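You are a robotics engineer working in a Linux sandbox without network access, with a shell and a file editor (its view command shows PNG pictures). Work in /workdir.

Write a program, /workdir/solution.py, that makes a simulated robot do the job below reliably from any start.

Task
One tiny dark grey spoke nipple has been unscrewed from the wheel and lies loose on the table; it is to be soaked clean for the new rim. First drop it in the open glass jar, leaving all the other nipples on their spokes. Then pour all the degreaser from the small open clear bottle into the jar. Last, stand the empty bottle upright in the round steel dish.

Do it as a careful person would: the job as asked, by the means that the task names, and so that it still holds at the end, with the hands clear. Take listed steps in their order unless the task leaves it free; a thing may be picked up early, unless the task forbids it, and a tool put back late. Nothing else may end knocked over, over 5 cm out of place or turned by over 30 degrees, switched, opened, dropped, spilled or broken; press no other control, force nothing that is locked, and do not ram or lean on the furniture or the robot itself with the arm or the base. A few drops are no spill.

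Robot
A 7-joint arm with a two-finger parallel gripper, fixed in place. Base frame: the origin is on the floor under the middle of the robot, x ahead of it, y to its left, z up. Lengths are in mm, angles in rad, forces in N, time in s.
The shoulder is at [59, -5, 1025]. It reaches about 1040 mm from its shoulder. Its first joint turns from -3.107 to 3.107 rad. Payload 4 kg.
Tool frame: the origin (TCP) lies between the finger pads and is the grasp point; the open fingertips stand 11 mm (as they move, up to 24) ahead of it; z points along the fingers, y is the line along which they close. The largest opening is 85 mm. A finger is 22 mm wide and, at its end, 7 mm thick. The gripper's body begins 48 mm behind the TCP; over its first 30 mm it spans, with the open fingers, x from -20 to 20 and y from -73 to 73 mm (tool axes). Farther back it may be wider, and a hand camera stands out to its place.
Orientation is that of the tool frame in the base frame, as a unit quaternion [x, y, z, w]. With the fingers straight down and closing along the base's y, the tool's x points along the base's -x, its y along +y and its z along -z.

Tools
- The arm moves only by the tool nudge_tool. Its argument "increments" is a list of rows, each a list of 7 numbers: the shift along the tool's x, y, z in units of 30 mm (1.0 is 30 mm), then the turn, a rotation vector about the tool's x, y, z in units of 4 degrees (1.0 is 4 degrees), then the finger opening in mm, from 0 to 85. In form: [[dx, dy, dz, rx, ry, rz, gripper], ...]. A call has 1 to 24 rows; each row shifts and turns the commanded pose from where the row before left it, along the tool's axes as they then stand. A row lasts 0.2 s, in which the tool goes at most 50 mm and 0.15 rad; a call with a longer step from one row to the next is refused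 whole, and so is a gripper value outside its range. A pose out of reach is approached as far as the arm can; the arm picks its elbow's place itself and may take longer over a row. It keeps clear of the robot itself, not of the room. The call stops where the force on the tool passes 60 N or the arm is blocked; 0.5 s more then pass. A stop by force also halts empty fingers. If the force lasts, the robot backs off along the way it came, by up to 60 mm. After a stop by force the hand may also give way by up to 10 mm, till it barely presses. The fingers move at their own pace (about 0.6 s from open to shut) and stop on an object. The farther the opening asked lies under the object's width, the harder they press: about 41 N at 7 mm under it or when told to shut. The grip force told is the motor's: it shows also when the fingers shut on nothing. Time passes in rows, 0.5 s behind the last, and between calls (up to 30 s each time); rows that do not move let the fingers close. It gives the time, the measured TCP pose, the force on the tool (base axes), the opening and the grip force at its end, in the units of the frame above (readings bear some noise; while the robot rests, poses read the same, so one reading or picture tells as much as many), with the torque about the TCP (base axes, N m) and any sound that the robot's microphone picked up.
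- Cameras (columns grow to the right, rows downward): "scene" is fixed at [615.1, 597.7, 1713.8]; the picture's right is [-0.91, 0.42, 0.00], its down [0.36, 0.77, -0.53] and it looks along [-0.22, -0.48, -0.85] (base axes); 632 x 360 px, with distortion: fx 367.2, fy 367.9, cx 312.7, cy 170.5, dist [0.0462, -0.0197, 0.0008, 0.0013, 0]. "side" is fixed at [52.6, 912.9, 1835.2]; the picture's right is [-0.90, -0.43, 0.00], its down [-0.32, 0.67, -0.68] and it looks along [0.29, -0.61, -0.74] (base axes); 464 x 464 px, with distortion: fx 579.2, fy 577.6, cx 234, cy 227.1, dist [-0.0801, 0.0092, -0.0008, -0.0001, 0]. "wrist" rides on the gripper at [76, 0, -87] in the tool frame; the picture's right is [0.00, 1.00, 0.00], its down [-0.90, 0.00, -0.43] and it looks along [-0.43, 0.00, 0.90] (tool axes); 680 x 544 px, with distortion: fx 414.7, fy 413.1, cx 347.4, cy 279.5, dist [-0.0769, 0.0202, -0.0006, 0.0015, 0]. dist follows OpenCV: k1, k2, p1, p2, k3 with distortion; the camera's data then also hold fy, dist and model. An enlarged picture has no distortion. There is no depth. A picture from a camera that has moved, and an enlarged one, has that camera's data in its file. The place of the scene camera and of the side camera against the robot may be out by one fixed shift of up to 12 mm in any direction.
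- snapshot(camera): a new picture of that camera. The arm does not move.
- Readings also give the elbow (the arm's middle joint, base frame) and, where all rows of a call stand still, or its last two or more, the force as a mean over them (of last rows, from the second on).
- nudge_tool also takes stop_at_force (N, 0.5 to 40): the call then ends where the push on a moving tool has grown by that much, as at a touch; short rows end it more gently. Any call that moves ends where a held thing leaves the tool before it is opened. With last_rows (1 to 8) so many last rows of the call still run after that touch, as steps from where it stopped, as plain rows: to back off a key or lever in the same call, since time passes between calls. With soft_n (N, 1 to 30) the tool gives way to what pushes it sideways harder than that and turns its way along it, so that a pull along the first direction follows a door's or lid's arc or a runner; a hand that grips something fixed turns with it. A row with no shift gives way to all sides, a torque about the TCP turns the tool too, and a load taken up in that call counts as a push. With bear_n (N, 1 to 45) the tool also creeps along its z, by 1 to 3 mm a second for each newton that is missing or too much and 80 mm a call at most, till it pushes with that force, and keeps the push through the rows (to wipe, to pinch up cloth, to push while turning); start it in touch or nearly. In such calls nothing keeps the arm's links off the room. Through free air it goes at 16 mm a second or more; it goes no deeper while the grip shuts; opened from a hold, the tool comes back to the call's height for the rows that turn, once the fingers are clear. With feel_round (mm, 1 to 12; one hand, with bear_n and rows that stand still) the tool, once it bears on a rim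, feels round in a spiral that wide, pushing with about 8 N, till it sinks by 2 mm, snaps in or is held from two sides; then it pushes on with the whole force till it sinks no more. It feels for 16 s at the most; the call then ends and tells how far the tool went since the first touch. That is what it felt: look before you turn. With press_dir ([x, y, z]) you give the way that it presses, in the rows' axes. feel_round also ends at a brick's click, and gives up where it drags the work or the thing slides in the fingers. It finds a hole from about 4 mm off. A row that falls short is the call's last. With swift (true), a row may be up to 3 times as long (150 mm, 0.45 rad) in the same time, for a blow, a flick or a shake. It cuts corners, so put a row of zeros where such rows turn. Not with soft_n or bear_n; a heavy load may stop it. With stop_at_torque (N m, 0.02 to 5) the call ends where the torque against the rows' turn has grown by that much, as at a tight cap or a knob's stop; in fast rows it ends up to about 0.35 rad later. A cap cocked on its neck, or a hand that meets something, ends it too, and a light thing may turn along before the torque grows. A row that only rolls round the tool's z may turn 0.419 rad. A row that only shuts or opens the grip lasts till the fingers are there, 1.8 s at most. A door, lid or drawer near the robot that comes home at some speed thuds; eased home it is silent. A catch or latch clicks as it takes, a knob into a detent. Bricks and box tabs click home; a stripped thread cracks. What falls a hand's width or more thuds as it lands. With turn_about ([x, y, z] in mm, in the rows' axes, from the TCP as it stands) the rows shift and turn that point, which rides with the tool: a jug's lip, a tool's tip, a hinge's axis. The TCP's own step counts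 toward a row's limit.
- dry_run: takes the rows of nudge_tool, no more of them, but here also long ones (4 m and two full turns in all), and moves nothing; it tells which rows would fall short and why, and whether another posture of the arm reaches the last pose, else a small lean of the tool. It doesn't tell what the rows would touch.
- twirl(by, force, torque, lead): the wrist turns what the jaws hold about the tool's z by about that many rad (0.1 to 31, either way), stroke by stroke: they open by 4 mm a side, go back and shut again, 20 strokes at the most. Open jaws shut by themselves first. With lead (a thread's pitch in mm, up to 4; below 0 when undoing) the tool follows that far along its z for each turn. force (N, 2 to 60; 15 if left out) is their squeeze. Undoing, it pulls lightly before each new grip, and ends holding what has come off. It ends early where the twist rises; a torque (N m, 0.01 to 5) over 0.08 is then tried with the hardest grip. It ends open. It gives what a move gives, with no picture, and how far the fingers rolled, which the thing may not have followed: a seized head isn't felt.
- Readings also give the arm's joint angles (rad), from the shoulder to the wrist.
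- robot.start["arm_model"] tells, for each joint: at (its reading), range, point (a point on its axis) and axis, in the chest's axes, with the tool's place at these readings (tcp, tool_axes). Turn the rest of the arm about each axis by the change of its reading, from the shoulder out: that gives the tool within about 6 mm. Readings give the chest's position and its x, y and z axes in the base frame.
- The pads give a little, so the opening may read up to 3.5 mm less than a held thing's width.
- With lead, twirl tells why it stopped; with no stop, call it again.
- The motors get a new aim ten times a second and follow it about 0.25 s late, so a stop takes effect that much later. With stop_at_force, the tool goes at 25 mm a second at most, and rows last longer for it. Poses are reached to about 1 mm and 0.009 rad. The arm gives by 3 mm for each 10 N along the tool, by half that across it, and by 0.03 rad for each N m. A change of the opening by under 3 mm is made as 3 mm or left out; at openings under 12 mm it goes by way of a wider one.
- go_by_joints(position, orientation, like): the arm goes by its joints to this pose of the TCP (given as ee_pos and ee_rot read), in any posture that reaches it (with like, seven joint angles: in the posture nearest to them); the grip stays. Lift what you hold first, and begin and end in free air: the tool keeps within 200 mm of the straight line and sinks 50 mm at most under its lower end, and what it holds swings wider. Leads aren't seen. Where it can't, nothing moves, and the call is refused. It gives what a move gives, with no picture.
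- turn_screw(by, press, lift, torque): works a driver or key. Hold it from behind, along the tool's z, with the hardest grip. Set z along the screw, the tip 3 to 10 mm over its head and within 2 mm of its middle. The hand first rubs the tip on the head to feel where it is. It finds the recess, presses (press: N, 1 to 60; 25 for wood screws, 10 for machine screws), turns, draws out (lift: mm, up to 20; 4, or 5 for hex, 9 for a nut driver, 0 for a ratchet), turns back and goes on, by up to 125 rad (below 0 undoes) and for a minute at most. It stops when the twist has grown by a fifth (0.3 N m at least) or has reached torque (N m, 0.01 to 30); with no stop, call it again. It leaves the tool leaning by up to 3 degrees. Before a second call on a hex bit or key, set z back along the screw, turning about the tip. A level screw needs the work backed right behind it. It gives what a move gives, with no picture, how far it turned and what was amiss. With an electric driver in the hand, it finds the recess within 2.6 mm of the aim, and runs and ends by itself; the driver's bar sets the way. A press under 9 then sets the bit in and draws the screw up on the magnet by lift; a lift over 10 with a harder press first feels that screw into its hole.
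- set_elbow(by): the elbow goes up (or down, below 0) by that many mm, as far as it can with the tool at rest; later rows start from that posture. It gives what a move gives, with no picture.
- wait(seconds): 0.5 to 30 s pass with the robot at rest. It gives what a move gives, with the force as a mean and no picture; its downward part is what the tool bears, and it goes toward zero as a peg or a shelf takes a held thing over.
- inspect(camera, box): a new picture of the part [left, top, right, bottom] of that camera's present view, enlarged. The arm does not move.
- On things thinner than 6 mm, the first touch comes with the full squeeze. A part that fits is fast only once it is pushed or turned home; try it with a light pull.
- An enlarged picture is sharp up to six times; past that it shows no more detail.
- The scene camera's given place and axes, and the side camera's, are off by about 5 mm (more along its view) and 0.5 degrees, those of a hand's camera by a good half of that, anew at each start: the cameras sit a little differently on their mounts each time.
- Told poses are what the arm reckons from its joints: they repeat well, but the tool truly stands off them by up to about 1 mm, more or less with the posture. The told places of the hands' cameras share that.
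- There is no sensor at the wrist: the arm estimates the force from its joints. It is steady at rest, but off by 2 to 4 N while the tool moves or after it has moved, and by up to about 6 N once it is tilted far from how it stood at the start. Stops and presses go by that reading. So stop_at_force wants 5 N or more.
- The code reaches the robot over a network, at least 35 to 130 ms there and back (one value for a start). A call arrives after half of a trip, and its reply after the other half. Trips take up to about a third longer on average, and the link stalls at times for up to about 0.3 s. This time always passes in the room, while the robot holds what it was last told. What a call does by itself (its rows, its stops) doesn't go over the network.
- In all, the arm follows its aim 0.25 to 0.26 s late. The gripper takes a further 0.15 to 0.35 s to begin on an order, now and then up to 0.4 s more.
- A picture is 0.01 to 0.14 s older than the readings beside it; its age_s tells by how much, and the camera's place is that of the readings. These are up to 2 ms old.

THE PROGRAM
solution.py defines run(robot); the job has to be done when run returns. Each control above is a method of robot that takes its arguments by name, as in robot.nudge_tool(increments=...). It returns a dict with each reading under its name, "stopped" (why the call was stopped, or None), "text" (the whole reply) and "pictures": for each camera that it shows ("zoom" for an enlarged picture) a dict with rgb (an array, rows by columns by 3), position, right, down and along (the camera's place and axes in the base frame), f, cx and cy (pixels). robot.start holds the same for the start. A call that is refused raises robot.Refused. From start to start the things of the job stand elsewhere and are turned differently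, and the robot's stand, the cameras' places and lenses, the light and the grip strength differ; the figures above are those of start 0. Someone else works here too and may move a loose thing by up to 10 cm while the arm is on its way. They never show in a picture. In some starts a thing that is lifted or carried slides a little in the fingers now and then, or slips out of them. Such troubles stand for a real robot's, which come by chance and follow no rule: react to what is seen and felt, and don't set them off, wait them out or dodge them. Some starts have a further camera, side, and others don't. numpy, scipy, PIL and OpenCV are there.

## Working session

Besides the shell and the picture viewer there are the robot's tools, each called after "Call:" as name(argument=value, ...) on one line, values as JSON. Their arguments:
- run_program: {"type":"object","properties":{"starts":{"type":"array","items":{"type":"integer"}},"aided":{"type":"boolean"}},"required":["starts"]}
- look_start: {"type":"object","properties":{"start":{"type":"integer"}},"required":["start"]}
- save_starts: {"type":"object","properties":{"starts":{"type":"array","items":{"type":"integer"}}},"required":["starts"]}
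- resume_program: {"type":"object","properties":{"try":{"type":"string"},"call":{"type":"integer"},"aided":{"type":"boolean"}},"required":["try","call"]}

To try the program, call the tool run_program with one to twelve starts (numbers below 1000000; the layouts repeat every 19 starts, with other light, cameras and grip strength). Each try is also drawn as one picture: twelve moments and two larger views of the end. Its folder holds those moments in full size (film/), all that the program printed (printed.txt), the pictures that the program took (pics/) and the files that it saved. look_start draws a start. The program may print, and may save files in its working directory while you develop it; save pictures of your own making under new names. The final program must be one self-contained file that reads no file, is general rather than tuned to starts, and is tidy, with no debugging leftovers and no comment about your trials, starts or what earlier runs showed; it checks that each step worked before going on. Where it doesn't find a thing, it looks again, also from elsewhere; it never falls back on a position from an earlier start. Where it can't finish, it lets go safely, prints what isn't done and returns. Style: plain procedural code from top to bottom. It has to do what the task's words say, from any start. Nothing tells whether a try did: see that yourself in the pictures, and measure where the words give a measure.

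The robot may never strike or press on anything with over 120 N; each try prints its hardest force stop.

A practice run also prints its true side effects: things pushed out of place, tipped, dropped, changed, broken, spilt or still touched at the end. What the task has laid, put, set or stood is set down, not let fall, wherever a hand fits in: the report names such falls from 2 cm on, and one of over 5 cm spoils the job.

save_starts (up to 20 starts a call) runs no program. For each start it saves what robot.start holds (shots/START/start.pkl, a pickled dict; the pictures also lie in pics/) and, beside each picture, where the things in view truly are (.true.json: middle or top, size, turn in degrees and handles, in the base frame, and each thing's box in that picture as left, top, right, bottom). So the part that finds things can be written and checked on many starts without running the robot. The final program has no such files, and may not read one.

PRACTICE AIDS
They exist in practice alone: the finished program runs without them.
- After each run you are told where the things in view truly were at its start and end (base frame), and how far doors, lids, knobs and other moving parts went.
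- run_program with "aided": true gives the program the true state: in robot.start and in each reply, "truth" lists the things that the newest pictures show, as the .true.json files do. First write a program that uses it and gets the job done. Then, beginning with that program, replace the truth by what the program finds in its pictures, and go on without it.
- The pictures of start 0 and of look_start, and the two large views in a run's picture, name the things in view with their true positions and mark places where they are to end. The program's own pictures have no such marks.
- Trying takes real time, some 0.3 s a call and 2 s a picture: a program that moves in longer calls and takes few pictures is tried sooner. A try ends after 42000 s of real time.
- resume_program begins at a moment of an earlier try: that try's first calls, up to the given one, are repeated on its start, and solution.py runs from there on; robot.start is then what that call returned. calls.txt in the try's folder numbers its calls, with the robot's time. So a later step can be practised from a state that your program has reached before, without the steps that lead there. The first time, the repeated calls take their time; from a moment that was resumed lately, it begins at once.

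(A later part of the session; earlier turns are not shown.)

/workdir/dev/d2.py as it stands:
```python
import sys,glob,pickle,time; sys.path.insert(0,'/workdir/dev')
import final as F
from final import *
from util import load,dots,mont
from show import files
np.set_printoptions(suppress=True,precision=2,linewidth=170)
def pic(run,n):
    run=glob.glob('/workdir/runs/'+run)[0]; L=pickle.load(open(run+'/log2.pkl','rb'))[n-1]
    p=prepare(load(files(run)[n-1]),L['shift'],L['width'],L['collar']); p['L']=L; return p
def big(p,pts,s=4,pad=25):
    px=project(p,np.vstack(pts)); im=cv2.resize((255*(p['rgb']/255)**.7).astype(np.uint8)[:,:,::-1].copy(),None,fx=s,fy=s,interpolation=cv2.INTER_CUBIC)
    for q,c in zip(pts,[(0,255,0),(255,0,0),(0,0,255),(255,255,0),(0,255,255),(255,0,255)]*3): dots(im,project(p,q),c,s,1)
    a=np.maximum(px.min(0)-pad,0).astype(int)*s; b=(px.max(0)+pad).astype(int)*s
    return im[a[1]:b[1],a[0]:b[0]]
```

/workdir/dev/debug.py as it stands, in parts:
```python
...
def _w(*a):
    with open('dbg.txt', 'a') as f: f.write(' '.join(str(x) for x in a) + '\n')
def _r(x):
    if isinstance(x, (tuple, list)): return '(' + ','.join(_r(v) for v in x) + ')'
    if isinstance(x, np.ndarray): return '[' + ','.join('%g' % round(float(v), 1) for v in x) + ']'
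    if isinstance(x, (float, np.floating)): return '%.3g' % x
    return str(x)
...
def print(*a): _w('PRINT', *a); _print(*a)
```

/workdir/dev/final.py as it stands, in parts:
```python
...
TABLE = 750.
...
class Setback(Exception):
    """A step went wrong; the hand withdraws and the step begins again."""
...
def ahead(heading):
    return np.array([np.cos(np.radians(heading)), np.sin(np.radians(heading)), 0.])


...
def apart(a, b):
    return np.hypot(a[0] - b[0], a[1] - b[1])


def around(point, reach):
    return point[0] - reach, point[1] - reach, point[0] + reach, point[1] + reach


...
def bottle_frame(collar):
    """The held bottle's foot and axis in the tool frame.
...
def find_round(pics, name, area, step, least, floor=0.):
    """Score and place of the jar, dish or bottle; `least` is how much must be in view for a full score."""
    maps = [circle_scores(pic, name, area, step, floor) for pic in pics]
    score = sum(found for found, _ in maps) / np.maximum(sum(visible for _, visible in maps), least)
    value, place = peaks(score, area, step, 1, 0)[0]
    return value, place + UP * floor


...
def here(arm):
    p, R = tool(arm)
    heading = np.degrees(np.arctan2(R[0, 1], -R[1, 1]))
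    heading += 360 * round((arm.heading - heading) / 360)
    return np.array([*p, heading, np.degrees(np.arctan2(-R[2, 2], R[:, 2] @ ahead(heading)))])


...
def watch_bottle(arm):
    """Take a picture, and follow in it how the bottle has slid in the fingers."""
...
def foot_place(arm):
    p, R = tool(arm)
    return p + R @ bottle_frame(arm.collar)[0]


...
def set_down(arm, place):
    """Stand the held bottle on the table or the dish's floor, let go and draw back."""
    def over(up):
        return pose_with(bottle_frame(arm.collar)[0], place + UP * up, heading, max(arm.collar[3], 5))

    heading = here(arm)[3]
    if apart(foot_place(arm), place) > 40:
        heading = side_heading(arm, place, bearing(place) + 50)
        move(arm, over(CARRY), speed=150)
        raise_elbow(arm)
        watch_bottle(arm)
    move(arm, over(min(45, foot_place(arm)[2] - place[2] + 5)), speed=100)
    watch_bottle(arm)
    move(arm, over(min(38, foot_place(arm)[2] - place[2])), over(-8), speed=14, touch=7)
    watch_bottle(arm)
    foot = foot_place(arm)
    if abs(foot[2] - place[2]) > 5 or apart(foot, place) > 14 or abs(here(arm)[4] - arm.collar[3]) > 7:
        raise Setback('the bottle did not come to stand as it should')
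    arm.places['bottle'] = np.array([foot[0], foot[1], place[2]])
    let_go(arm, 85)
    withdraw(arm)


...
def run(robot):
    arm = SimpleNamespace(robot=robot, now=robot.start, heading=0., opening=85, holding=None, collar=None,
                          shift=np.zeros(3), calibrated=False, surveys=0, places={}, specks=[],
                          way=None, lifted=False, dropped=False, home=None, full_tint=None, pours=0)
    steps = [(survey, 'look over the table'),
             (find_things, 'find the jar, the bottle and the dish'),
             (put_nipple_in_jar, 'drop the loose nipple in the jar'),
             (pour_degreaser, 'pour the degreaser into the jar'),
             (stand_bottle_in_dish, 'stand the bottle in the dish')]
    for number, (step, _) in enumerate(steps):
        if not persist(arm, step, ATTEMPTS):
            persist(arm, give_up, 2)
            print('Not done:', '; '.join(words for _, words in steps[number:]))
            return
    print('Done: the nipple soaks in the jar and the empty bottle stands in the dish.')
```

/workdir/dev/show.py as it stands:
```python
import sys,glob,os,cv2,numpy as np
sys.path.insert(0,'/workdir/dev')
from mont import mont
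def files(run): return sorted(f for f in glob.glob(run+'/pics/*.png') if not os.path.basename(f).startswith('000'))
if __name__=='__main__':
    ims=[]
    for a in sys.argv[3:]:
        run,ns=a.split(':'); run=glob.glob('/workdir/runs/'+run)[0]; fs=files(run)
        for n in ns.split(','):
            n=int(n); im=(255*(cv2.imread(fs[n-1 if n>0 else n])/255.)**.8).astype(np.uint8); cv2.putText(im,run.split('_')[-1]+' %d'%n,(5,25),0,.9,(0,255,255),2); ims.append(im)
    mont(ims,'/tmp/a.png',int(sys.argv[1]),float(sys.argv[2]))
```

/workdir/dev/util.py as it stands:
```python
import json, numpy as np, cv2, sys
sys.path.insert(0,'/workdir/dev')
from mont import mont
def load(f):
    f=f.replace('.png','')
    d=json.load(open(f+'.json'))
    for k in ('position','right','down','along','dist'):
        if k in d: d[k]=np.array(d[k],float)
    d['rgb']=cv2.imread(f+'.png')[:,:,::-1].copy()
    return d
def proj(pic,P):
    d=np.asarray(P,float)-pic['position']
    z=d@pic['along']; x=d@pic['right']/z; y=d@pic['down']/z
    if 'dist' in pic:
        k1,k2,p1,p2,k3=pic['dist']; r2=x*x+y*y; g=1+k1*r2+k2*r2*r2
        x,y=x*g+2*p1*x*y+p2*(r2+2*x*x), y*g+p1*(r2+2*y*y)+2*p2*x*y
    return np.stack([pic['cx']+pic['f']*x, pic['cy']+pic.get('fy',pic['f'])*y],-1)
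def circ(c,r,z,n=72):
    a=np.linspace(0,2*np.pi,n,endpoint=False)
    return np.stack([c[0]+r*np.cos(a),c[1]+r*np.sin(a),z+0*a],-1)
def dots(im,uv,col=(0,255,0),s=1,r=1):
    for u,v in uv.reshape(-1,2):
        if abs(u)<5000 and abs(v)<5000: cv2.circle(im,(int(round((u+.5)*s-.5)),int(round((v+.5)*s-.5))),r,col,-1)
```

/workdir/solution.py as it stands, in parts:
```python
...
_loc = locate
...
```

View /tmp/a.png

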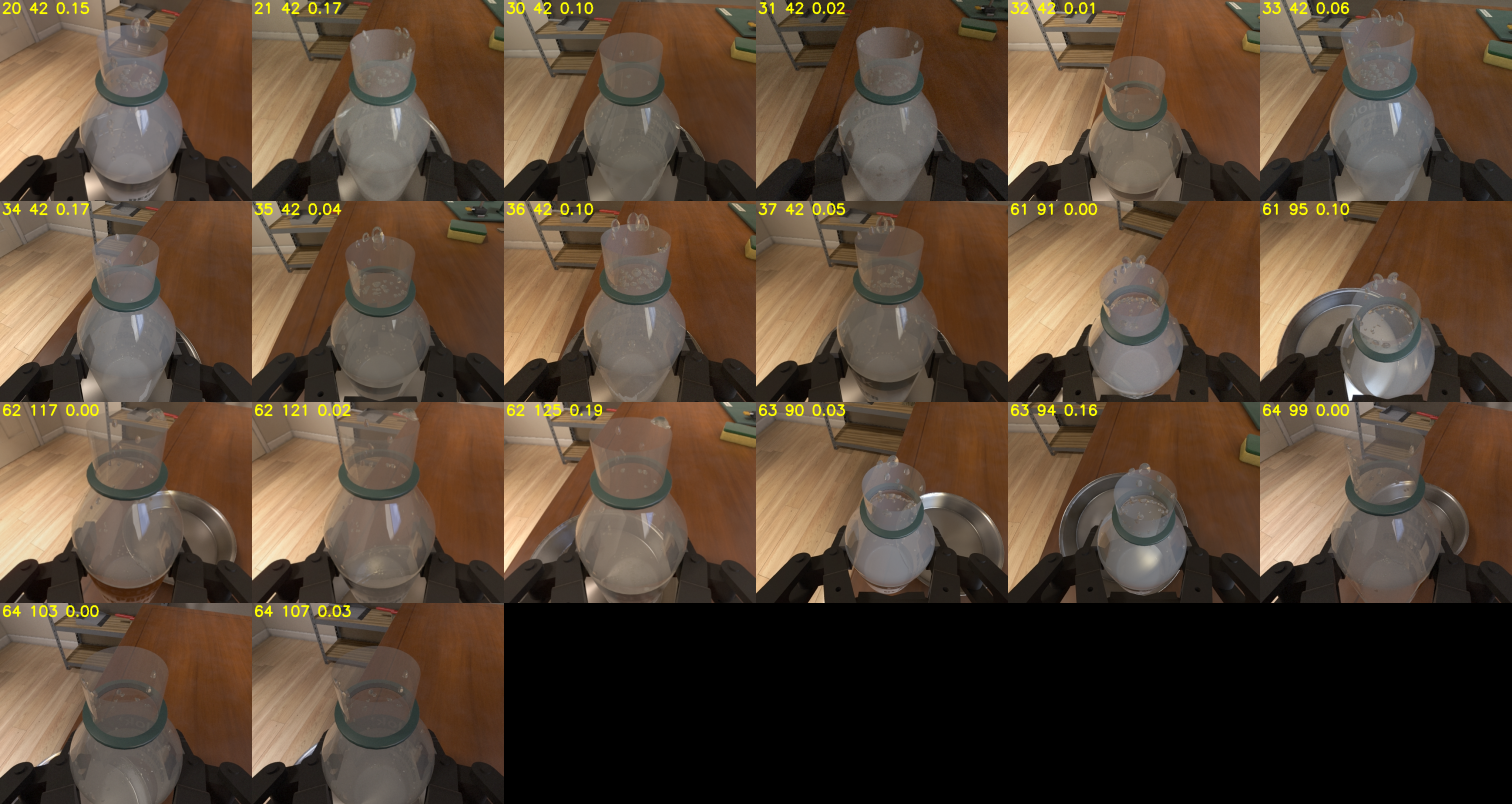

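```bash
cd /workdir; sed 's/ q \[.*\] w/ w/' runs/018_start62/dbg.txt | awk '/FORCED slide/{g=1} /stand bottle/{g=0} g' | grep -v "round dish\|best_head" | awk '/^ pic/{printf "#%s ", $2; next} {print}' | cut -c1-150; sed 's/ q \[.*\] w/ w/' runs/018_start64/dbg.txt | grep -B22 "slid in the"| cut -c1-150
```

```text
PRINT pour degreaser: FORCED slide
mv [449.1,389.3,974.9,45,72] e1.9 t224 w 85.2  
#64   round bottle (0,[503.9,-286.9,750])
  round jar (0.0387,[526.5,228,750])
mv [506.1,105.4,985.9,13.3,92] e1.4 t227 w 85.2  
#65   round jar (0.794,[508.5,105,750])
  round bottle (0.178,[537.9,-60.9,750])
mv [591.1,-151.2,1018,-15.9,76] e1.2 t230 w 85.2  
#66   round bottle (0.875,[624.9,-165.9,750])
  round jar (0.0664,[537.5,31,750])
mv [583.4,-222.3,978,53.6,22] e0.8 t236 w 85.2  
#67   round bottle (0.864,[624.9,-164.9,750])
mv [583.4,-221.3,856,53.6,22] e1.1 t240 w 85.2  
#68   round bottle (0.841,[625.9,-164.9,750])
mv [625.9,-164.9,828,53.6,22] e0.9 t242 w 85.2  
#69   fit_collar (0.966,[58,0.4,-24,21.5])
grip 45 55.2
mv [625.9,-164.9,843,53.6,22] e1.2 t245 w 55.2  
#70   fit_collar (0.967,[57.3,-0.1,-21.7,22.9])
grip 85 85.2
mv [625.9,-164.9,953,53.6,22] e46.1 t249 w 85.2 SETBACK the bottle is not in the fingers 
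PRINT pour degreaser: the bottle is not in the fingers
mv [584,-220.7,934.9,53.7,22] e0.8 t251 w 85.2  
mv [583.2,-220.8,955,53.7,22] e0.5 t252 w 85.2  
mv [447.2,390.2,974.9,45.2,72] e1.1 t257 w 85.2  
#71   round bottle (0,[499.9,-289.5,750])
  round jar (0.0448,[525.5,228,750])
mv [506.1,104.4,985.9,13.2,92] e0.4 t260 w 85.2  
#72   round jar (0.795,[508.5,105,750])
  round bottle (0.21,[537.9,-59.5,750])
mv [587.2,-153.5,1018,-16.2,76] e1.7 t262 w 85.2  
#73   round bottle (0.895,[623.9,-164.5,750])
  round jar (0.0757,[535.5,31,750])
mv [582.5,-220.9,978,53.7,22] e1.0 t269 w 85.2  
#74   round bottle (0.884,[623.9,-164.5,750])
mv [582.5,-220.9,856,53.7,22] e0.4 t274 w 85.2  
#75   round bottle (0.837,[624.9,-163.5,750])
mv [624.9,-163.5,828,53.7,22] e1.1 t276 w 85.2  
#76   fit_collar (0.968,[58.8,0.7,-25.5,21.5])
grip 45 54.4
mv [624.9,-163.5,843,53.7,22] e0.6 t279 w 54.4  
#77   fit_collar (0.967,[58.3,0.2,-22.8,23.2])
mv [624.9,-163.5,953,53.7,22] e0.7 t282 w 54.4  
#78   fit_collar (0.946,[58.3,0.2,-22.9,22.5])
mv [621,-45.3,1035.4,73.2,50.5] e0.7 t285 w 54.4  
#79   fit_collar (0.918,[58.2,0.1,-22.8,23.6])
  round jar (0.756,[508.5,106,750])
BUMP jar [508.5,106,750] [577.4,93.8,750]
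mv [512.6,2.1,950.4,100.3,68.6] e1.0 t289 w 54.0  
#80   fit_collar (0.832,[56.1,0.2,-26.1,26.5])
  round jar (0.697,[509.4,105.8,750])
PRINT pour degreaser: the jar is not where it was
mv [513.1,0.5,950.3,100.1,71.5] e0.8 t292 w 54.0  
mv [623.3,-28.8,1036,73.3,54.5] e1.3 t294 w 54.4  
#81   fit_collar (0.922,[53.2,0.1,-29.2,30.4])
  round jar (0.747,[508.4,105.8,750])
mv [438.7,19.3,951.2,97.3,75.4] e1.3 t299 w 54.4  
#82   fit_collar (0.85,[53.2,0.2,-29.5,30.4])
  round jar (0.824,[509.4,105.8,750])
mv [518.9,29.6,892.8,97.3,75.4] e0.2 t303 w 54.4  
#83   fit_collar (0.845,[53.2,0.2,-29.5,30.1])
  round jar (0.811,[508.4,105.8,750])
  bottle_tint -0.0938
mv [524.6,20.8,883.9,100.3,90.1] e0.5 t308 w 54.4  
#84   fit_collar (0.802,[52.7,-0.2,-28.3,31.8])
  round jar (0.852,[508.4,105.8,750])
mv [530.3,17.7,889.6,103.3,106.8] e0.5 t314 w 54.4  
#85   fit_collar (0.784,[53.2,-0,-29.3,29.3])
  round jar (0.743,[507.4,106.8,750])
mv [534.7,19.2,892.4,106.3,119.3] e0.4 t319 w 54.4  
#86   fit_collar (0.754,[52.3,0.3,-28,31.4])
  round jar (0.728,[508.4,105.8,750])
PRINT pour degreaser: FORCED abort
mv [531.2,30.8,953.4,106.2,76.4] e0.6 t324 w 54.4  
mv [625.4,-11.7,1037.4,73.3,59.4] e0.6 t327 w 54.4  
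#87   fit_collar (0.927,[50.3,0.2,-31.6,34.2])
  round jar (0.71,[508.4,105.8,750])
mv [438.5,19.9,952.4,97.3,79.2] e1.6 t331 w 54.4  
#88   fit_collar (0.88,[48.1,0.3,-33.2,37.4])
  round jar (0.805,[509.4,105.8,750])
mv [518.7,30.3,895.4,97.3,82.4] e1.1 t335 w 54.4  
#89   fit_collar (0.925,[44,0.1,-36.9,43.3])
  round jar (0.826,[508.4,105.8,750])
mv [524.3,22.8,887.6,100.3,103.3] e0.5 t343 w 54.4  
#90   fit_collar (0.928,[40.2,0.1,-39.8,45.6])
  round jar (0.799,[508.4,105.8,750])
mv [529.2,21.3,887.7,103.3,120.6] e0.7 t349 w 54.4  
#91   fit_collar (0.837,[40.3,0.1,-40,45.2])
  round jar (0.807,[508.4,104.8,750])
mv [533.5,23,892.3,106.3,135.2] e0.4 t355 w 54.4  
#92   fit_collar (0.657,[39.6,0.2,-40.5,59.4])
  round jar (0.548,[508.4,104.8,750])
mv [533.1,37.4,936.6,109.3,164.4] e0.9 t365 w 54.0  
#93   fit_collar (0.472,[39.3,0.4,-41.6,70.8])
  round jar (1.61e-17,[514.4,110.8,750])
PRINT pour degreaser: the jar is not under the lip
mv [536.7,29.5,963.5,109.3,104.4] e1.2 t370 w 54.0  
mv [657.8,82,1061,73.3,87.4] e1.5 t373 w 54.0  
#94   fit_collar (0.965,[39.7,0.1,-39.9,53.1])
  round jar (0.61,[509.4,105.8,750])
mv [619.6,-169.4,959.8,48.9,53.1] e1.0 t376 w 54.0  
#95   fit_collar (0.961,[38,0.1,-40.3,45.9])
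mv [625.3,-162.9,880.1,48.9,45.9] e0.3 t380 w 54.0  
#96   fit_collar (0.959,[37.7,0,-40.1,45.4])
mv [625.8,-162.5,827.5,48.9,45.4] e8.1 t385 w 54.0 True [-2.3,-1.3,-2.2]
#97   fit_collar (0.965,[37.9,0,-40.2,46.2])
grip 85 84.8
mv [591.9,-201.9,889.3,49,45.5] e1.0 t389 w 84.8  
mv [591.4,-201.2,955,49,45.5] e1.1 t391 w 84.8  
PRINT pour degreaser: the bottle slid in the fingers
mv [449,387.4,974.9,44.9,72] e2.4 t395 w 84.8  
#98   round bottle (0,[502,-286.8,750])
  round jar (0.0358,[526.4,225.8,750])
mv [507,105.3,985.9,13.3,92] e1.1 t398 w 84.8  
#99   round jar (0.723,[508.4,104.8,750])
  round bottle (0.194,[538,-60.8,750])
mv [589.2,-151,1018,-15.9,76] e0.6 t401 w 84.8  
#100   round bottle (0.851,[618,-170.8,750])
  round jar (0.0939,[537.4,30.8,750])
mv [575.8,-226.7,978,53,22] e0.4 t406 w 84.8  
#101   round bottle (0.894,[619,-170.8,750])
mv [576.8,-226.7,856,53,22] e0.9 t410 w 84.8  
#102   round bottle (0.814,[620,-169.8,750])
mv [620,-169.8,828,53,22] e0.3 t412 w 84.8  
#103   fit_collar (0.968,[58.7,0,-25,21.7])
grip 45 54.8
mv [620,-169.8,843,53,22] e0.4 t415 w 54.8  
#104   fit_collar (0.966,[58.2,0,-22.8,22.9])
mv [620,-169.8,953,53,22] e1.0 t418 w 54.8  
#105   fit_collar (0.944,[58.1,0.1,-22.6,22.5])
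mv [620.9,-45.3,1035.4,73.2,50.5] e0.5 t421 w 54.8  
#106   fit_collar (0.894,[58.2,0.1,-23.1,22.6])
  round jar (0.653,[508.4,106.8,750])
mv [448.6,12.5,949.3,103.4,67.6] e1.3 t426 w 54.0  
#107   fit_collar (0.831,[50.8,0.2,-25,25.8])
  round jar (0.737,[509.4,104.8,750])
mv [525.7,34.1,894.5,103.1,70.8] e0.5 t430 w 54.0  
#108   fit_collar (0.793,[51.1,0.3,-25.7,24.4])
  round jar (0.726,[508.4,104.8,750])
mv [527.6,25.4,882.8,103.1,84.4] e0.8 t435 w 54.0  
#109   fit_collar (0.782,[50.5,-0.3,-24.8,25.6])
  round jar (0.753,[508.4,105.8,750])
mv [529.3,21,886.4,103.1,100.6] e0.5 t441 w 54.0  
#110   fit_collar (0.756,[50.5,-0.3,-25.1,23.9])
  round jar (0.731,[506.4,106.8,750])
mv [529.2,21.3,889.6,103.1,113.9] e0.6 t446 w 54.0  
#111   fit_collar (0.781,[50.3,0.4,-25,24.7])
  round jar (0.723,[508.4,104.8,750])
mv [526.6,29.3,895.5,103.1,129.7] e0.7 t451 w 54.0  
#112   fit_collar (0.757,[55.9,0.3,-26.8,25.9])
  round jar (0.699,[508.4,104.8,750])
mv [524.7,37.9,913.4,103.1,145.9] e0.5 t457 w 54.0  
mv [520.8,54.6,930.5,103.1,160.9] e1.2 t462 w 54.0  
mv [526.5,29.9,891.1,103.1,70.9] e0.5 t472 w 54.0  
#113   fit_collar (0.721,[63.3,0,-27.4,23.6])
  bottle_tint -0.159
mv [526.3,32.1,944.2,103.3,68.6] e0.9 t474 w 54.0  
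BUMP dish [483.5,421.8,750] [572.1,406.1,750]
mv [411.8,253.2,1035.5,98.4,51.6] e1.0 t477 w 54.0  
#114   fit_collar (0.834,[61.3,0.2,-27.5,22.4])
  round jar (0,[384.4,-20.2,750])
BUMP dish [482.1,424.1,750] [449.6,334.9,750]
mv [448.6,336.6,962.4,115.7,22.4] e1.1 t480 w 54.0  
#115   fit_collar (0.887,[61.3,0.1,-27.3,22.1])
mv [448.6,336.8,882.4,115.7,22.1] e0.7 t484 w 54.0  
#116   fit_collar (0.903,[61.3,0.2,-27,22.5])
mv [448.8,336.1,829.6,115.7,22.5] e35.5 t488 w 54.0 True [3.7,-0.4,-1.2]
#117   fit_collar (0.904,[61.3,0.2,-27,22.6])
mv [542.3,-74.8,978,74.1,22] e0.8 t174 w 84.8  
 pic 55 look
  round bottle (0.885,[561.4,-8.5,750])
mv [542.3,-75.8,856,74.1,22] e1.1 t177 w 84.8  
 pic 56 look
  round bottle (0.798,[561.4,-6.5,750])
mv [561.4,-6.5,828,74.1,22] e1.0 t180 w 84.8  
 pic 57 look
  fit_collar (0.919,[58.3,1.1,-26.1,21.8])
grip 45 54.7
mv [561.4,-6.5,843,74.1,22] e1.4 t182 w 54.7  
 pic 58 look
  fit_collar (0.943,[42.4,0.2,-17.4,23.2])
mv [561,-7.1,849.3,74.4,23.2] e1.2 t184 w 54.5  
 pic 59 look
  fit_collar (0.947,[42.5,0.2,-17.5,22.8])
mv [561.1,-6.8,836.6,74.4,22.8] e8.0 t187 w 54.5 True [-2.1,0.2,-1]
 pic 60 look
  fit_collar (0.947,[42.6,0.1,-17.7,22.6])
grip 85 85.3
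mv [542.6,-73.1,873.8,74.4,23] e0.5 t190 w 85.3  
mv [542.6,-73.2,955,74.4,23] e0.6 t192 w 85.3  
PRINT pour degreaser: the bottle slid in the fingers
```

```bash
cd /workdir; cat > /tmp/t3.py <<'E'
import glob,re,numpy as np
R=[]
for f in glob.glob('/workdir/runs/01[2-8]_*/dbg.txt'):
    for l in open(f):
        m=re.match(r'\s+fit_collar \(([\d.]+),(\[.*\])\)',l)
        if m:
            c=eval(m.group(2)); R.append((float(m.group(1)),c[3]-np.degrees(np.arctan2(-c[2],c[0]))))
R=np.array(R)
for a,b in ((.62,.7),(.7,.8),(.8,.9),(.9,1)):
    d=R[(R[:,0]>=a)&(R[:,0]<b),1]; print(a,b,len(d),np.percentile(d,[0,2,25,50,75,98,100]).round(1))
E
python3 /tmp/t3.py
```

```text
0.62 0.7 19 [-1.7 -0.7  2.9  5.   6.9 13.4 13.8]
0.7 0.8 109 [-8.3 -2.2  2.   3.9  7.4 11.6 13.4]
0.8 0.9 130 [-8.4 -7.8  1.1  3.2  6.2  9.7 12.3]
0.9 1 178 [-8.6 -5.1 -1.   1.3  3.9  9.1 12. ]
```

```bash
cd /workdir; python3 - <<'E'
p='dev/final.py'; s=open(p).read()
def rep(a,b):
    global s
    assert s.count(a)==1,(s.count(a),a); s=s.replace(a,b)
rep("""over(-8), speed=14, touch=7)
    watch_bottle(arm)
    foot = foot_place(arm)
""","""over(-8), speed=14, touch=7)
    pic = watch_bottle(arm)
    foot = foot_place(arm)
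    score, dish = find_round([pic], 'dish', around(foot, 100), 1., .15)      # right below, it would be hidden
    if place[2] > TABLE and score > .5 and apart(dish, foot) > 32:
        raise Setback('the dish is not under the bottle')
""")
open(p,'w').write(s)
E
cat > dev/hook_dish.py <<'E'

# ---- dev hook: corrupted dish place, then a forced give-up with the bottle in hand
ATTEMPTS = 9
_rng = np.random.default_rng()
_n = [0]; _loc = locate
def locate(arm, name):
    pic = _loc(arm, name)
    if name == 'dish' and arm.holding == 'bottle':
        _n[0] += 1
        if _n[0] <= 5:
            off = ahead(_rng.uniform(0, 360)) * (0, 65, 55, 50, 45, 38)[_n[0]]
            arm.places['dish'] = arm.places['dish'] + off; _w('BUMP dish', _r(off))
    return pic
def put_nipple_in_jar(arm): pass
E
cat dev/final.py dev/debug.py dev/hook_dish.py > solution.py
```

```text
(no output)
```

Call:
run_program(starts=[61,65,66,67])

```text
start 61: the program ran to its end; ended at 327 s after 197 calls; force stops 0; side effects: degreaser bottle tipped; picture: runs/019_start61/film.png
truly, at the start (base frame, mm): spoke nipple middle [558.0, 174.0, 757.0], turned -11.0 degrees; glass jar middle [477.0, -3.0, 801.0], turned -84.0 degrees; bottle of degreaser middle [422.0, -238.0, 829.0], turned -63.0 degrees; nipple dish top [422.0, 265.0, 764.0], turned -61.0 degrees
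truly, at the end (base frame, mm): spoke nipple middle [558.0, 174.0, 757.0], turned -11.0 degrees; glass jar middle [477.0, -3.0, 801.0], turned -84.0 degrees; bottle of degreaser middle [363.0, 391.0, 789.0], turned 40.0 degrees; nipple dish top [423.0, 265.0, 764.0], turned -60.0 degrees; flat screwdriver middle [780.0, -208.0, 760.0], turned -14.0 degrees; spanner middle [685.0, -350.0, 754.0], turned -78.0 degrees; axle nut middle [790.0, -285.0, 754.0], turned -90.0 degrees
truly, parts that move: spoke 6 anticlockwise of the valve hole turns from 0 (shut) to 25 (open) degrees: -0 at the start, -0 to -0 on the way, -0 at the end; spoke 8 anticlockwise of the valve hole turns from 0 (shut) to 25 (open) degrees: 0 at the start, 0 to 0 on the way, 0 at the end; spoke 4 anticlockwise of the valve hole turns from 0 (shut) to 25 (open) degrees: -0 at the start, -0 to -0 on the way, -0 at the end; spoke 2 anticlockwise of the valve hole turns from 0 (shut) to 25 (open) degrees: -0 at the start, -0 to -0 on the way, -0 at the end; spoke 10 anticlockwise of the valve hole turns from 0 (shut) to 25 (open) degrees: 0 at the start, 0 to 0 on the way, 0 at the end; spoke 12 anticlockwise of the valve hole turns from 0 (shut) to 25 (open) degrees: 0 at the start, 0 to 0 on the way, 0 at the end; spoke 28 anticlockwise of the valve hole turns from 0 (shut) to 25 (open) degrees: -0 at the start, -0 to -0 on the way, -0 at the end; spoke 27 anticlockwise of the valve hole turns from 0 (shut) to 25 (open) degrees: -0 at the start, -0 to -0 on the way, -0 at the end
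pour degreaser: the bottle slid in the fingers
stand bottle in dish: the bottle did not come to stand as it should
stand bottle in dish: the bottle was not found
stand bottle in dish: the bottle was not found
stand bottle in dish: the bottle was not found
stand bottle in dish: the bottle was not found
stand bottle in dish: the bottle was not found
stand bottle in dish: the bottle was not found
stand bottle in dish: the bottle was not found
stand bottle in dish: the bottle was not found
Not done: stand the bottle in the dish

start 65: the program ran to its end; ended at 296 s after 171 calls; force stops 0; side effects: degreaser bottle tipped; picture: runs/019_start65/film.png
truly, at the start (base frame, mm): spoke nipple middle [486.0, 221.0, 757.0], turned 156.0 degrees; glass jar middle [492.0, -23.0, 801.0], turned 19.0 degrees; bottle of degreaser middle [449.0, -266.0, 829.0], turned -147.0 degrees; nipple dish top [527.0, 555.0, 764.0], turned 33.0 degrees
truly, at the end (base frame, mm): spoke nipple middle [486.0, 221.0, 757.0], turned 156.0 degrees; glass jar middle [492.0, -23.0, 801.0], turned 19.0 degrees; bottle of degreaser middle [702.0, 773.0, 779.0], turned -109.0 degrees; nipple dish top [526.0, 555.0, 764.0], turned 32.0 degrees; flat screwdriver middle [830.0, -208.0, 760.0], turned -14.0 degrees; spanner middle [735.0, -350.0, 754.0], turned -78.0 degrees; axle nut middle [840.0, -285.0, 754.0], turned -90.0 degrees
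truly, parts that move: spoke 6 anticlockwise of the valve hole turns from 0 (shut) to 25 (open) degrees: -0 at the start, -0 to -0 on the way, -0 at the end; spoke 8 anticlockwise of the valve hole turns from 0 (shut) to 25 (open) degrees: 0 at the start, 0 to 0 on the way, 0 at the end; spoke 4 anticlockwise of the valve hole turns from 0 (shut) to 25 (open) degrees: -0 at the start, -0 to -0 on the way, -0 at the end; spoke 5 anticlockwise of the valve hole turns from 0 (shut) to 25 (open) degrees: 0 at the start, 0 to 0 on the way, 0 at the end; spoke 3 anticlockwise of the valve hole turns from 0 (shut) to 25 (open) degrees: -0 at the start, -0 to -0 on the way, -0 at the end; spoke 7 anticlockwise of the valve hole turns from 0 (shut) to 25 (open) degrees: 0 at the start, 0 to 0 on the way, 0 at the end; spoke 2 anticlockwise of the valve hole turns from 0 (shut) to 25 (open) degrees: -0 at the start, -0 to -0 on the way, -0 at the end; spoke 9 anticlockwise of the valve hole turns from 0 (shut) to 25 (open) degrees: 0 at the start, 0 to 0 on the way, 0 at the end
stand bottle in dish: the dish is not under the bottle
stand bottle in dish: the bottle was not found
stand bottle in dish: the bottle was not found
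stand bottle in dish: the bottle was not found
stand bottle in dish: the bottle was not found
stand bottle in dish: the bottle was not found
stand bottle in dish: the bottle was not found
stand bottle in dish: the bottle was not found
stand bottle in dish: the bottle was not found
Not done: stand the bottle in the dish

start 66: the program ran to its end; ended at 320 s after 192 calls; force stops 0; side effects: degreaser bottle tipped; picture: runs/019_start66/film.png
truly, at the start (base frame, mm): spoke nipple middle [561.0, 185.0, 757.0], turned 43.0 degrees; glass jar middle [690.0, 67.0, 801.0], turned -31.0 degrees; bottle of degreaser middle [579.0, -98.0, 829.0], turned -151.0 degrees; nipple dish top [623.0, 290.0, 764.0], turned -93.0 degrees
truly, at the end (base frame, mm): spoke nipple middle [561.0, 185.0, 757.0], turned 43.0 degrees; glass jar middle [690.0, 67.0, 801.0], turned -31.0 degrees; bottle of degreaser middle [618.0, 302.0, 801.0], turned -141.0 degrees; nipple dish top [623.0, 289.0, 764.0], turned -94.0 degrees; spanner middle [785.0, -250.0, 754.0], turned -78.0 degrees; flat screwdriver middle [881.0, -108.0, 760.0], turned -14.0 degrees
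truly, parts that move: spoke 4 anticlockwise of the valve hole turns from 0 (shut) to 25 (open) degrees: -0 at the start, -0 to -0 on the way, -0 at the end; spoke 5 anticlockwise of the valve hole turns from 0 (shut) to 25 (open) degrees: 0 at the start, 0 to 0 on the way, 0 at the end; spoke 3 anticlockwise of the valve hole turns from 0 (shut) to 25 (open) degrees: -0 at the start, -0 to -0 on the way, -0 at the end; spoke 2 anticlockwise of the valve hole turns from 0 (shut) to 25 (open) degrees: -0 at the start, -0 to -0 on the way, -0 at the end; spoke 6 anticlockwise of the valve hole turns from 0 (shut) to 25 (open) degrees: -0 at the start, -0 to -0 on the way, -0 at the end; spoke 8 anticlockwise of the valve hole turns from 0 (shut) to 25 (open) degrees: 0 at the start, 0 to 0 on the way, 0 at the end; spoke 7 anticlockwise of the valve hole turns from 0 (shut) to 25 (open) degrees: 0 at the start, 0 to 0 on the way, 0 at the end; spoke 9 anticlockwise of the valve hole turns from 0 (shut) to 25 (open) degrees: 0 at the start, 0 to 0 on the way, 0 at the end
pour degreaser: the bottle is not in the fingers
stand bottle in dish: the bottle did not come to stand as it should
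stand bottle in dish: the bottle was not found
stand bottle in dish: the bottle was not found
stand bottle in dish: the bottle was not found
stand bottle in dish: the bottle was not found
stand bottle in dish: the bottle was not found
stand bottle in dish: the bottle was not found
stand bottle in dish: the bottle was not found
stand bottle in dish: the bottle was not found
Not done: stand the bottle in the dish

start 67: the program ran to its end; ended at 187 s after 103 calls; force stops 0; side effects: none; picture: runs/019_start67/film.png
truly, at the start (base frame, mm): spoke nipple middle [422.0, 181.0, 757.0], turned -122.0 degrees; glass jar middle [502.0, 81.0, 801.0], turned 55.0 degrees; bottle of degreaser middle [509.0, -102.0, 829.0], turned -122.0 degrees; nipple dish top [549.0, 455.0, 764.0], turned -61.0 degrees
truly, at the end (base frame, mm): spoke nipple middle [422.0, 181.0, 757.0], turned -122.0 degrees; glass jar middle [502.0, 81.0, 801.0], turned 55.0 degrees; bottle of degreaser middle [547.0, 490.0, 843.0], turned -99.0 degrees; nipple dish top [546.0, 458.0, 764.0], turned -57.0 degrees; steel parts dish middle [546.0, 458.0, 771.0], turned -57.0 degrees; spoke nipple middle [761.0, 459.0, 863.0], turned 43.0 degrees; spoke nipple middle [763.0, 390.0, 875.0], turned 37.0 degrees; spoke nipple middle [774.0, 356.0, 878.0], turned 32.0 degrees; spoke 4 anticlockwise of the valve hole middle [828.0, 417.0, 867.0], turned to -0.0 degrees (shut 0.0, open 25.0); spoke 2 anticlockwise of the valve hole middle [827.0, 433.0, 862.0], turned to -0.0 degrees (shut 0.0, open 25.0); spoke 3 anticlockwise of the valve hole middle [821.0, 408.0, 842.0], turned to -0.0 degrees (shut 0.0, open 25.0); spoke 5 anticlockwise of the valve hole middle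 [824.0, 392.0, 842.0], turned to 0.0 degrees (shut 0.0, open 25.0); spoke 28 anticlockwise of the valve hole middle [853.0, 489.0, 846.0], turned to -0.0 degrees (shut 0.0, open 25.0); spoke 27 anticlockwise of the valve hole middle [843.0, 482.0, 822.0], turned to -0.0 degrees (shut 0.0, open 25.0); spoke 6 anticlockwise of the valve hole middle [855.0, 359.0, 867.0], turned to -0.0 degrees (shut 0.0, open 25.0); spoke 26 anticlockwise of the valve hole middle [864.0, 498.0, 838.0], turned to -0.0 degrees (shut 0.0, open 25.0)
truly, parts that move: kitchen scale tare button slides from 0 (shut) to 2 (open) mm: -0 at the start, -0 to -0 on the way, -0 at the end; spoke 6 anticlockwise of the valve hole turns from 0 (shut) to 25 (open) degrees: -0 at the start, -0 to -0 on the way, -0 at the end; spoke 8 anticlockwise of the valve hole turns from 0 (shut) to 25 (open) degrees: 0 at the start, 0 to 0 on the way, 0 at the end; spoke 7 anticlockwise of the valve hole turns from 0 (shut) to 25 (open) degrees: 0 at the start, 0 to 0 on the way, 0 at the end; spoke 5 anticlockwise of the valve hole turns from 0 (shut) to 25 (open) degrees: 0 at the start, 0 to 0 on the way, 0 at the end; spoke 4 anticlockwise of the valve hole turns from 0 (shut) to 25 (open) degrees: -0 at the start, -0 to -0 on the way, -0 at the end; spoke 2 anticlockwise of the valve hole turns from 0 (shut) to 25 (open) degrees: -0 at the start, -0 to -0 on the way, -0 at the end; spoke 3 anticlockwise of the valve hole turns from 0 (shut) to 25 (open) degrees: -0 at the start, -0 to -0 on the way, -0 at the end
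stand bottle in dish: the bottle did not come to stand as it should
stand bottle in dish: the dish is not under the bottle
stand bottle in dish: the dish is not under the bottle
Done: the nipple soaks in the jar and the empty bottle stands in the dish.
```

```bash
cd /workdir; for s in 61 65 66 67; do echo == $s; sed 's/ q \[.*\] w/ w/' runs/019_start$s/dbg.txt | awk '/BUMP dish/{g=1} /was not found/{exit} g' | grep -v "round jar\|best_head" | awk '/^ pic/{printf "#%s ", $2; next} {print}' | grep "BUMP\|True\|PRINT\|grip\|round dish" | cut -c1-150; done
```

```text
== 61
BUMP dish [-61.4,21.4,0]
mv [362.5,284,835.9,118.7,23.1] e35.3 t165 w 55.4 True [1.5,-0.4,0.3]
  round dish (0.116,[287,326.3,750])
PRINT stand bottle in dish: the bottle did not come to stand as it should
  round dish (0.663,[421.4,264.6,750])
BUMP dish [-34.5,42.8,0]
mv [388.8,304.5,835.8,118.2,24.1] e12.7 t182 w 54.2 True [2.5,-2,0.6]
  round dish (0.109,[322.9,331.8,750])
grip 85 85.0
== 65
BUMP dish [-64.7,-6.3,0]
mv [463.2,544.4,835.5,103.8,24.5] e11.9 t134 w 53.6 True [5.5,0.9,2.3]
  round dish (0.52,[536,574.7,750])
PRINT stand bottle in dish: the dish is not under the bottle
  round dish (0.596,[524.8,555,750])
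BUMP dish [39.6,38.2,0]
mv [565.2,587.1,835.8,94.6,25.4] e11.7 t152 w 53.6 True [1.5,-0.3,1.4]
  round dish (0.143,[546.4,674.7,750])
grip 85 85.2
== 66
BUMP dish [15.6,63.1,0]
mv [638.8,352.9,842.2,81.3,25.9] e34.9 t156 w 54.0 True [0.7,-3.2,3.4]
  round dish (0.202,[717.5,363.5,750])
PRINT stand bottle in dish: the bottle did not come to stand as it should
  round dish (0.713,[622.6,289.9,750])
BUMP dish [-34.3,43,0]
mv [588.4,336.3,844,87.2,28.8] e11.1 t172 w 54.0 True [1.3,-3.9,1.4]
  round dish (0.165,[587.9,394,750])
grip 85 85.1
== 67
BUMP dish [17.9,-62.5,0]
mv [567,386.5,832.8,92.7,22.4] e35.1 t126 w 53.5 True [-5.3,1.2,0.1]
  round dish (0.343,[548.9,457.8,750])
PRINT stand bottle in dish: the bottle did not come to stand as it should
  round dish (0.631,[548.9,453.5,750])
BUMP dish [55,0,0]
mv [603.7,454.6,835.3,89.8,22.5] e11.6 t143 w 53.3 True [-5.6,1.2,0]
  round dish (0.715,[536.2,473.2,750])
PRINT stand bottle in dish: the dish is not under the bottle
  round dish (0.661,[548.9,453.5,750])
BUMP dish [-49.2,-8.7,0]
mv [499.3,444.5,835.8,100.3,23.1] e11.9 t160 w 53.3 True [-3.3,0.4,0.4]
  round dish (0.65,[557.2,469.5,750])
PRINT stand bottle in dish: the dish is not under the bottle
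  round dish (0.628,[544.7,454.8,750])
BUMP dish [1.9,45,0]
mv [546.4,499.2,835.8,95.8,23.4] e7.8 t178 w 53.5 True [-4.1,0.4,0.5]
  round dish (0.159,[542.8,560.4,750])
grip 85 85.2
  round dish (0.608,[545.5,458.7,750])
PRINT Done: the nipple soaks in the jar and the empty bottle stands in the dish.
```

```bash
cd /workdir; cat > /tmp/t4.py <<'E'
import sys,re,os; sys.path.insert(0,'/workdir/dev')
from d2 import *
for run in sorted(glob.glob('runs/01[1-9]_*')):
    if not os.path.exists(run+'/log2.pkl'): continue
    L=open(run+'/dbg.txt').read().split('\n'); bias=None; out=[]
    def foot(i):
        n=int(L[i].split()[1]); p=pic(os.path.basename(run),n)
        col=np.array(eval(re.search(r'\[.*\]',L[i+1]).group(0)))
        return p['tool'][0]+p['tool'][1]@bottle_frame(col)[0],p
    for i,l in enumerate(L):
        try:
            if l.startswith('grip 45'): bias=foot(i-2)[0][2]-750
            if l.startswith('mv') and ' True ' in l and i+2<len(L) and 'fit_collar' in L[i+2]:
                f,p=foot(i+1); d=p['L']['places']['dish']
                out.append('%s %.1f (bias %.1f)'%(('dish',f[2]-764,bias) if apart(f,d)<60 else ('table',f[2]-750,bias)))
        except Exception as e: out.append(str(e)[:30])
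    if out: print(run[5:],'; '.join(out))
E
python3 /tmp/t4.py
```

```text
011_start4 dish -0.7 (bias 0.1)
011_start7 dish -1.6 (bias 0.3)
011_start9 dish -0.5 (bias 0.4)
012_start19 dish -1.5 (bias 0.5)
012_start20 dish -0.9 (bias 0.8)
012_start21 dish 7.4 (bias -1.2)
012_start22 dish -0.6 (bias 0.1)
012_start24 dish 0.3 (bias 0.8)
012_start25 dish -1.2 (bias -0.1)
012_start27 dish 0.0 (bias 0.9)
012_start29 dish 0.0 (bias 0.9)
013_start20 dish 0.4 (bias 0.5)
013_start21 dish -0.9 (bias 0.6)
013_start30 dish -1.2 (bias -0.5)
013_start31 dish -0.7 (bias 0.3)
013_start32 dish -0.3 (bias 0.3)
013_start33 dish 0.6 (bias 0.8)
013_start34 dish -0.3 (bias 0.5)
013_start35 dish 0.6 (bias 1.2)
013_start36 dish -1.1 (bias -0.1)
013_start37 dish -1.0 (bias 0.5)
018_start61 table -0.4 (bias 0.2); dish 26.1 (bias -0.1); dish 3.0 (bias -0.1)
018_start62 table 0.0 (bias 0.5); table 0.2 (bias 0.6); dish 27.0 (bias 0.6); dish 6.8 (bias 0.6); dish 0.2 (bias 0.6)
018_start63 table -1.1 (bias 0.6); dish 24.9 (bias 0.6); dish 3.6 (bias 0.6)
018_start64 table -0.2 (bias 0.5); table -0.5 (bias 0.4); dish 24.9 (bias 0.7); dish 27.5 (bias 0.7); dish 0.2 (bias 0.7)
019_start61 table -1.1 (bias 0.3); dish 27.5 (bias 0.5); dish 4.5 (bias 0.5)
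019_start65 dish 3.3 (bias -0.1); dish 3.5 (bias -0.1)
019_start66 dish 26.8 (bias 0.8); dish 2.9 (bias 0.8)
019_start67 dish 27.3 (bias -0.2); dish 3.3 (bias -0.2); dish 3.7 (bias -0.2); dish 0.1 (bias -0.2)
```

```bash
cd /workdir; python3 - <<'E'
p='dev/final.py'; s=open(p).read()
def rep(a,b):
    global s
    assert s.count(a)==1,(s.count(a),a); s=s.replace(a,b)
rep("""    pic = watch_bottle(arm)
    foot = foot_place(arm)
    score, dish = find_round([pic], 'dish', around(foot, 100), 1., .15)      # right below, it would be hidden
    if place[2] > TABLE and score > .5 and apart(dish, foot) > 32:
        raise Setback('the dish is not under the bottle')
    if abs(foot[2] - place[2]) > 5 or apart(foot, place) > 14 or abs(here(arm)[4] - arm.collar[3]) > 7:
""","""    watch_bottle(arm)
    foot = foot_place(arm)
    # A foot on the rim tips the light dish and ends only a little high: allow that only at a place seen twice.
    highest = 5 if apart(place, arm.tried) < 8 else 1.8
    arm.tried = place
    if not -5 < foot[2] - place[2] < highest or apart(foot, place) > 14 or abs(here(arm)[4] - arm.collar[3]) > 7:
""")
rep("""                          way=None, lifted=False, dropped=False, home=None, full_tint=None, pours=0)
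""","""                          way=None, lifted=False, dropped=False, home=None, tried=np.zeros(3), full_tint=None, pours=0)
""")
open(p,'w').write(s)
E
awk 'length>120{print FILENAME": "FNR}' dev/final.py
cat dev/final.py dev/debug.py dev/hook_dish.py > solution.py
```

```text
(no output)
```

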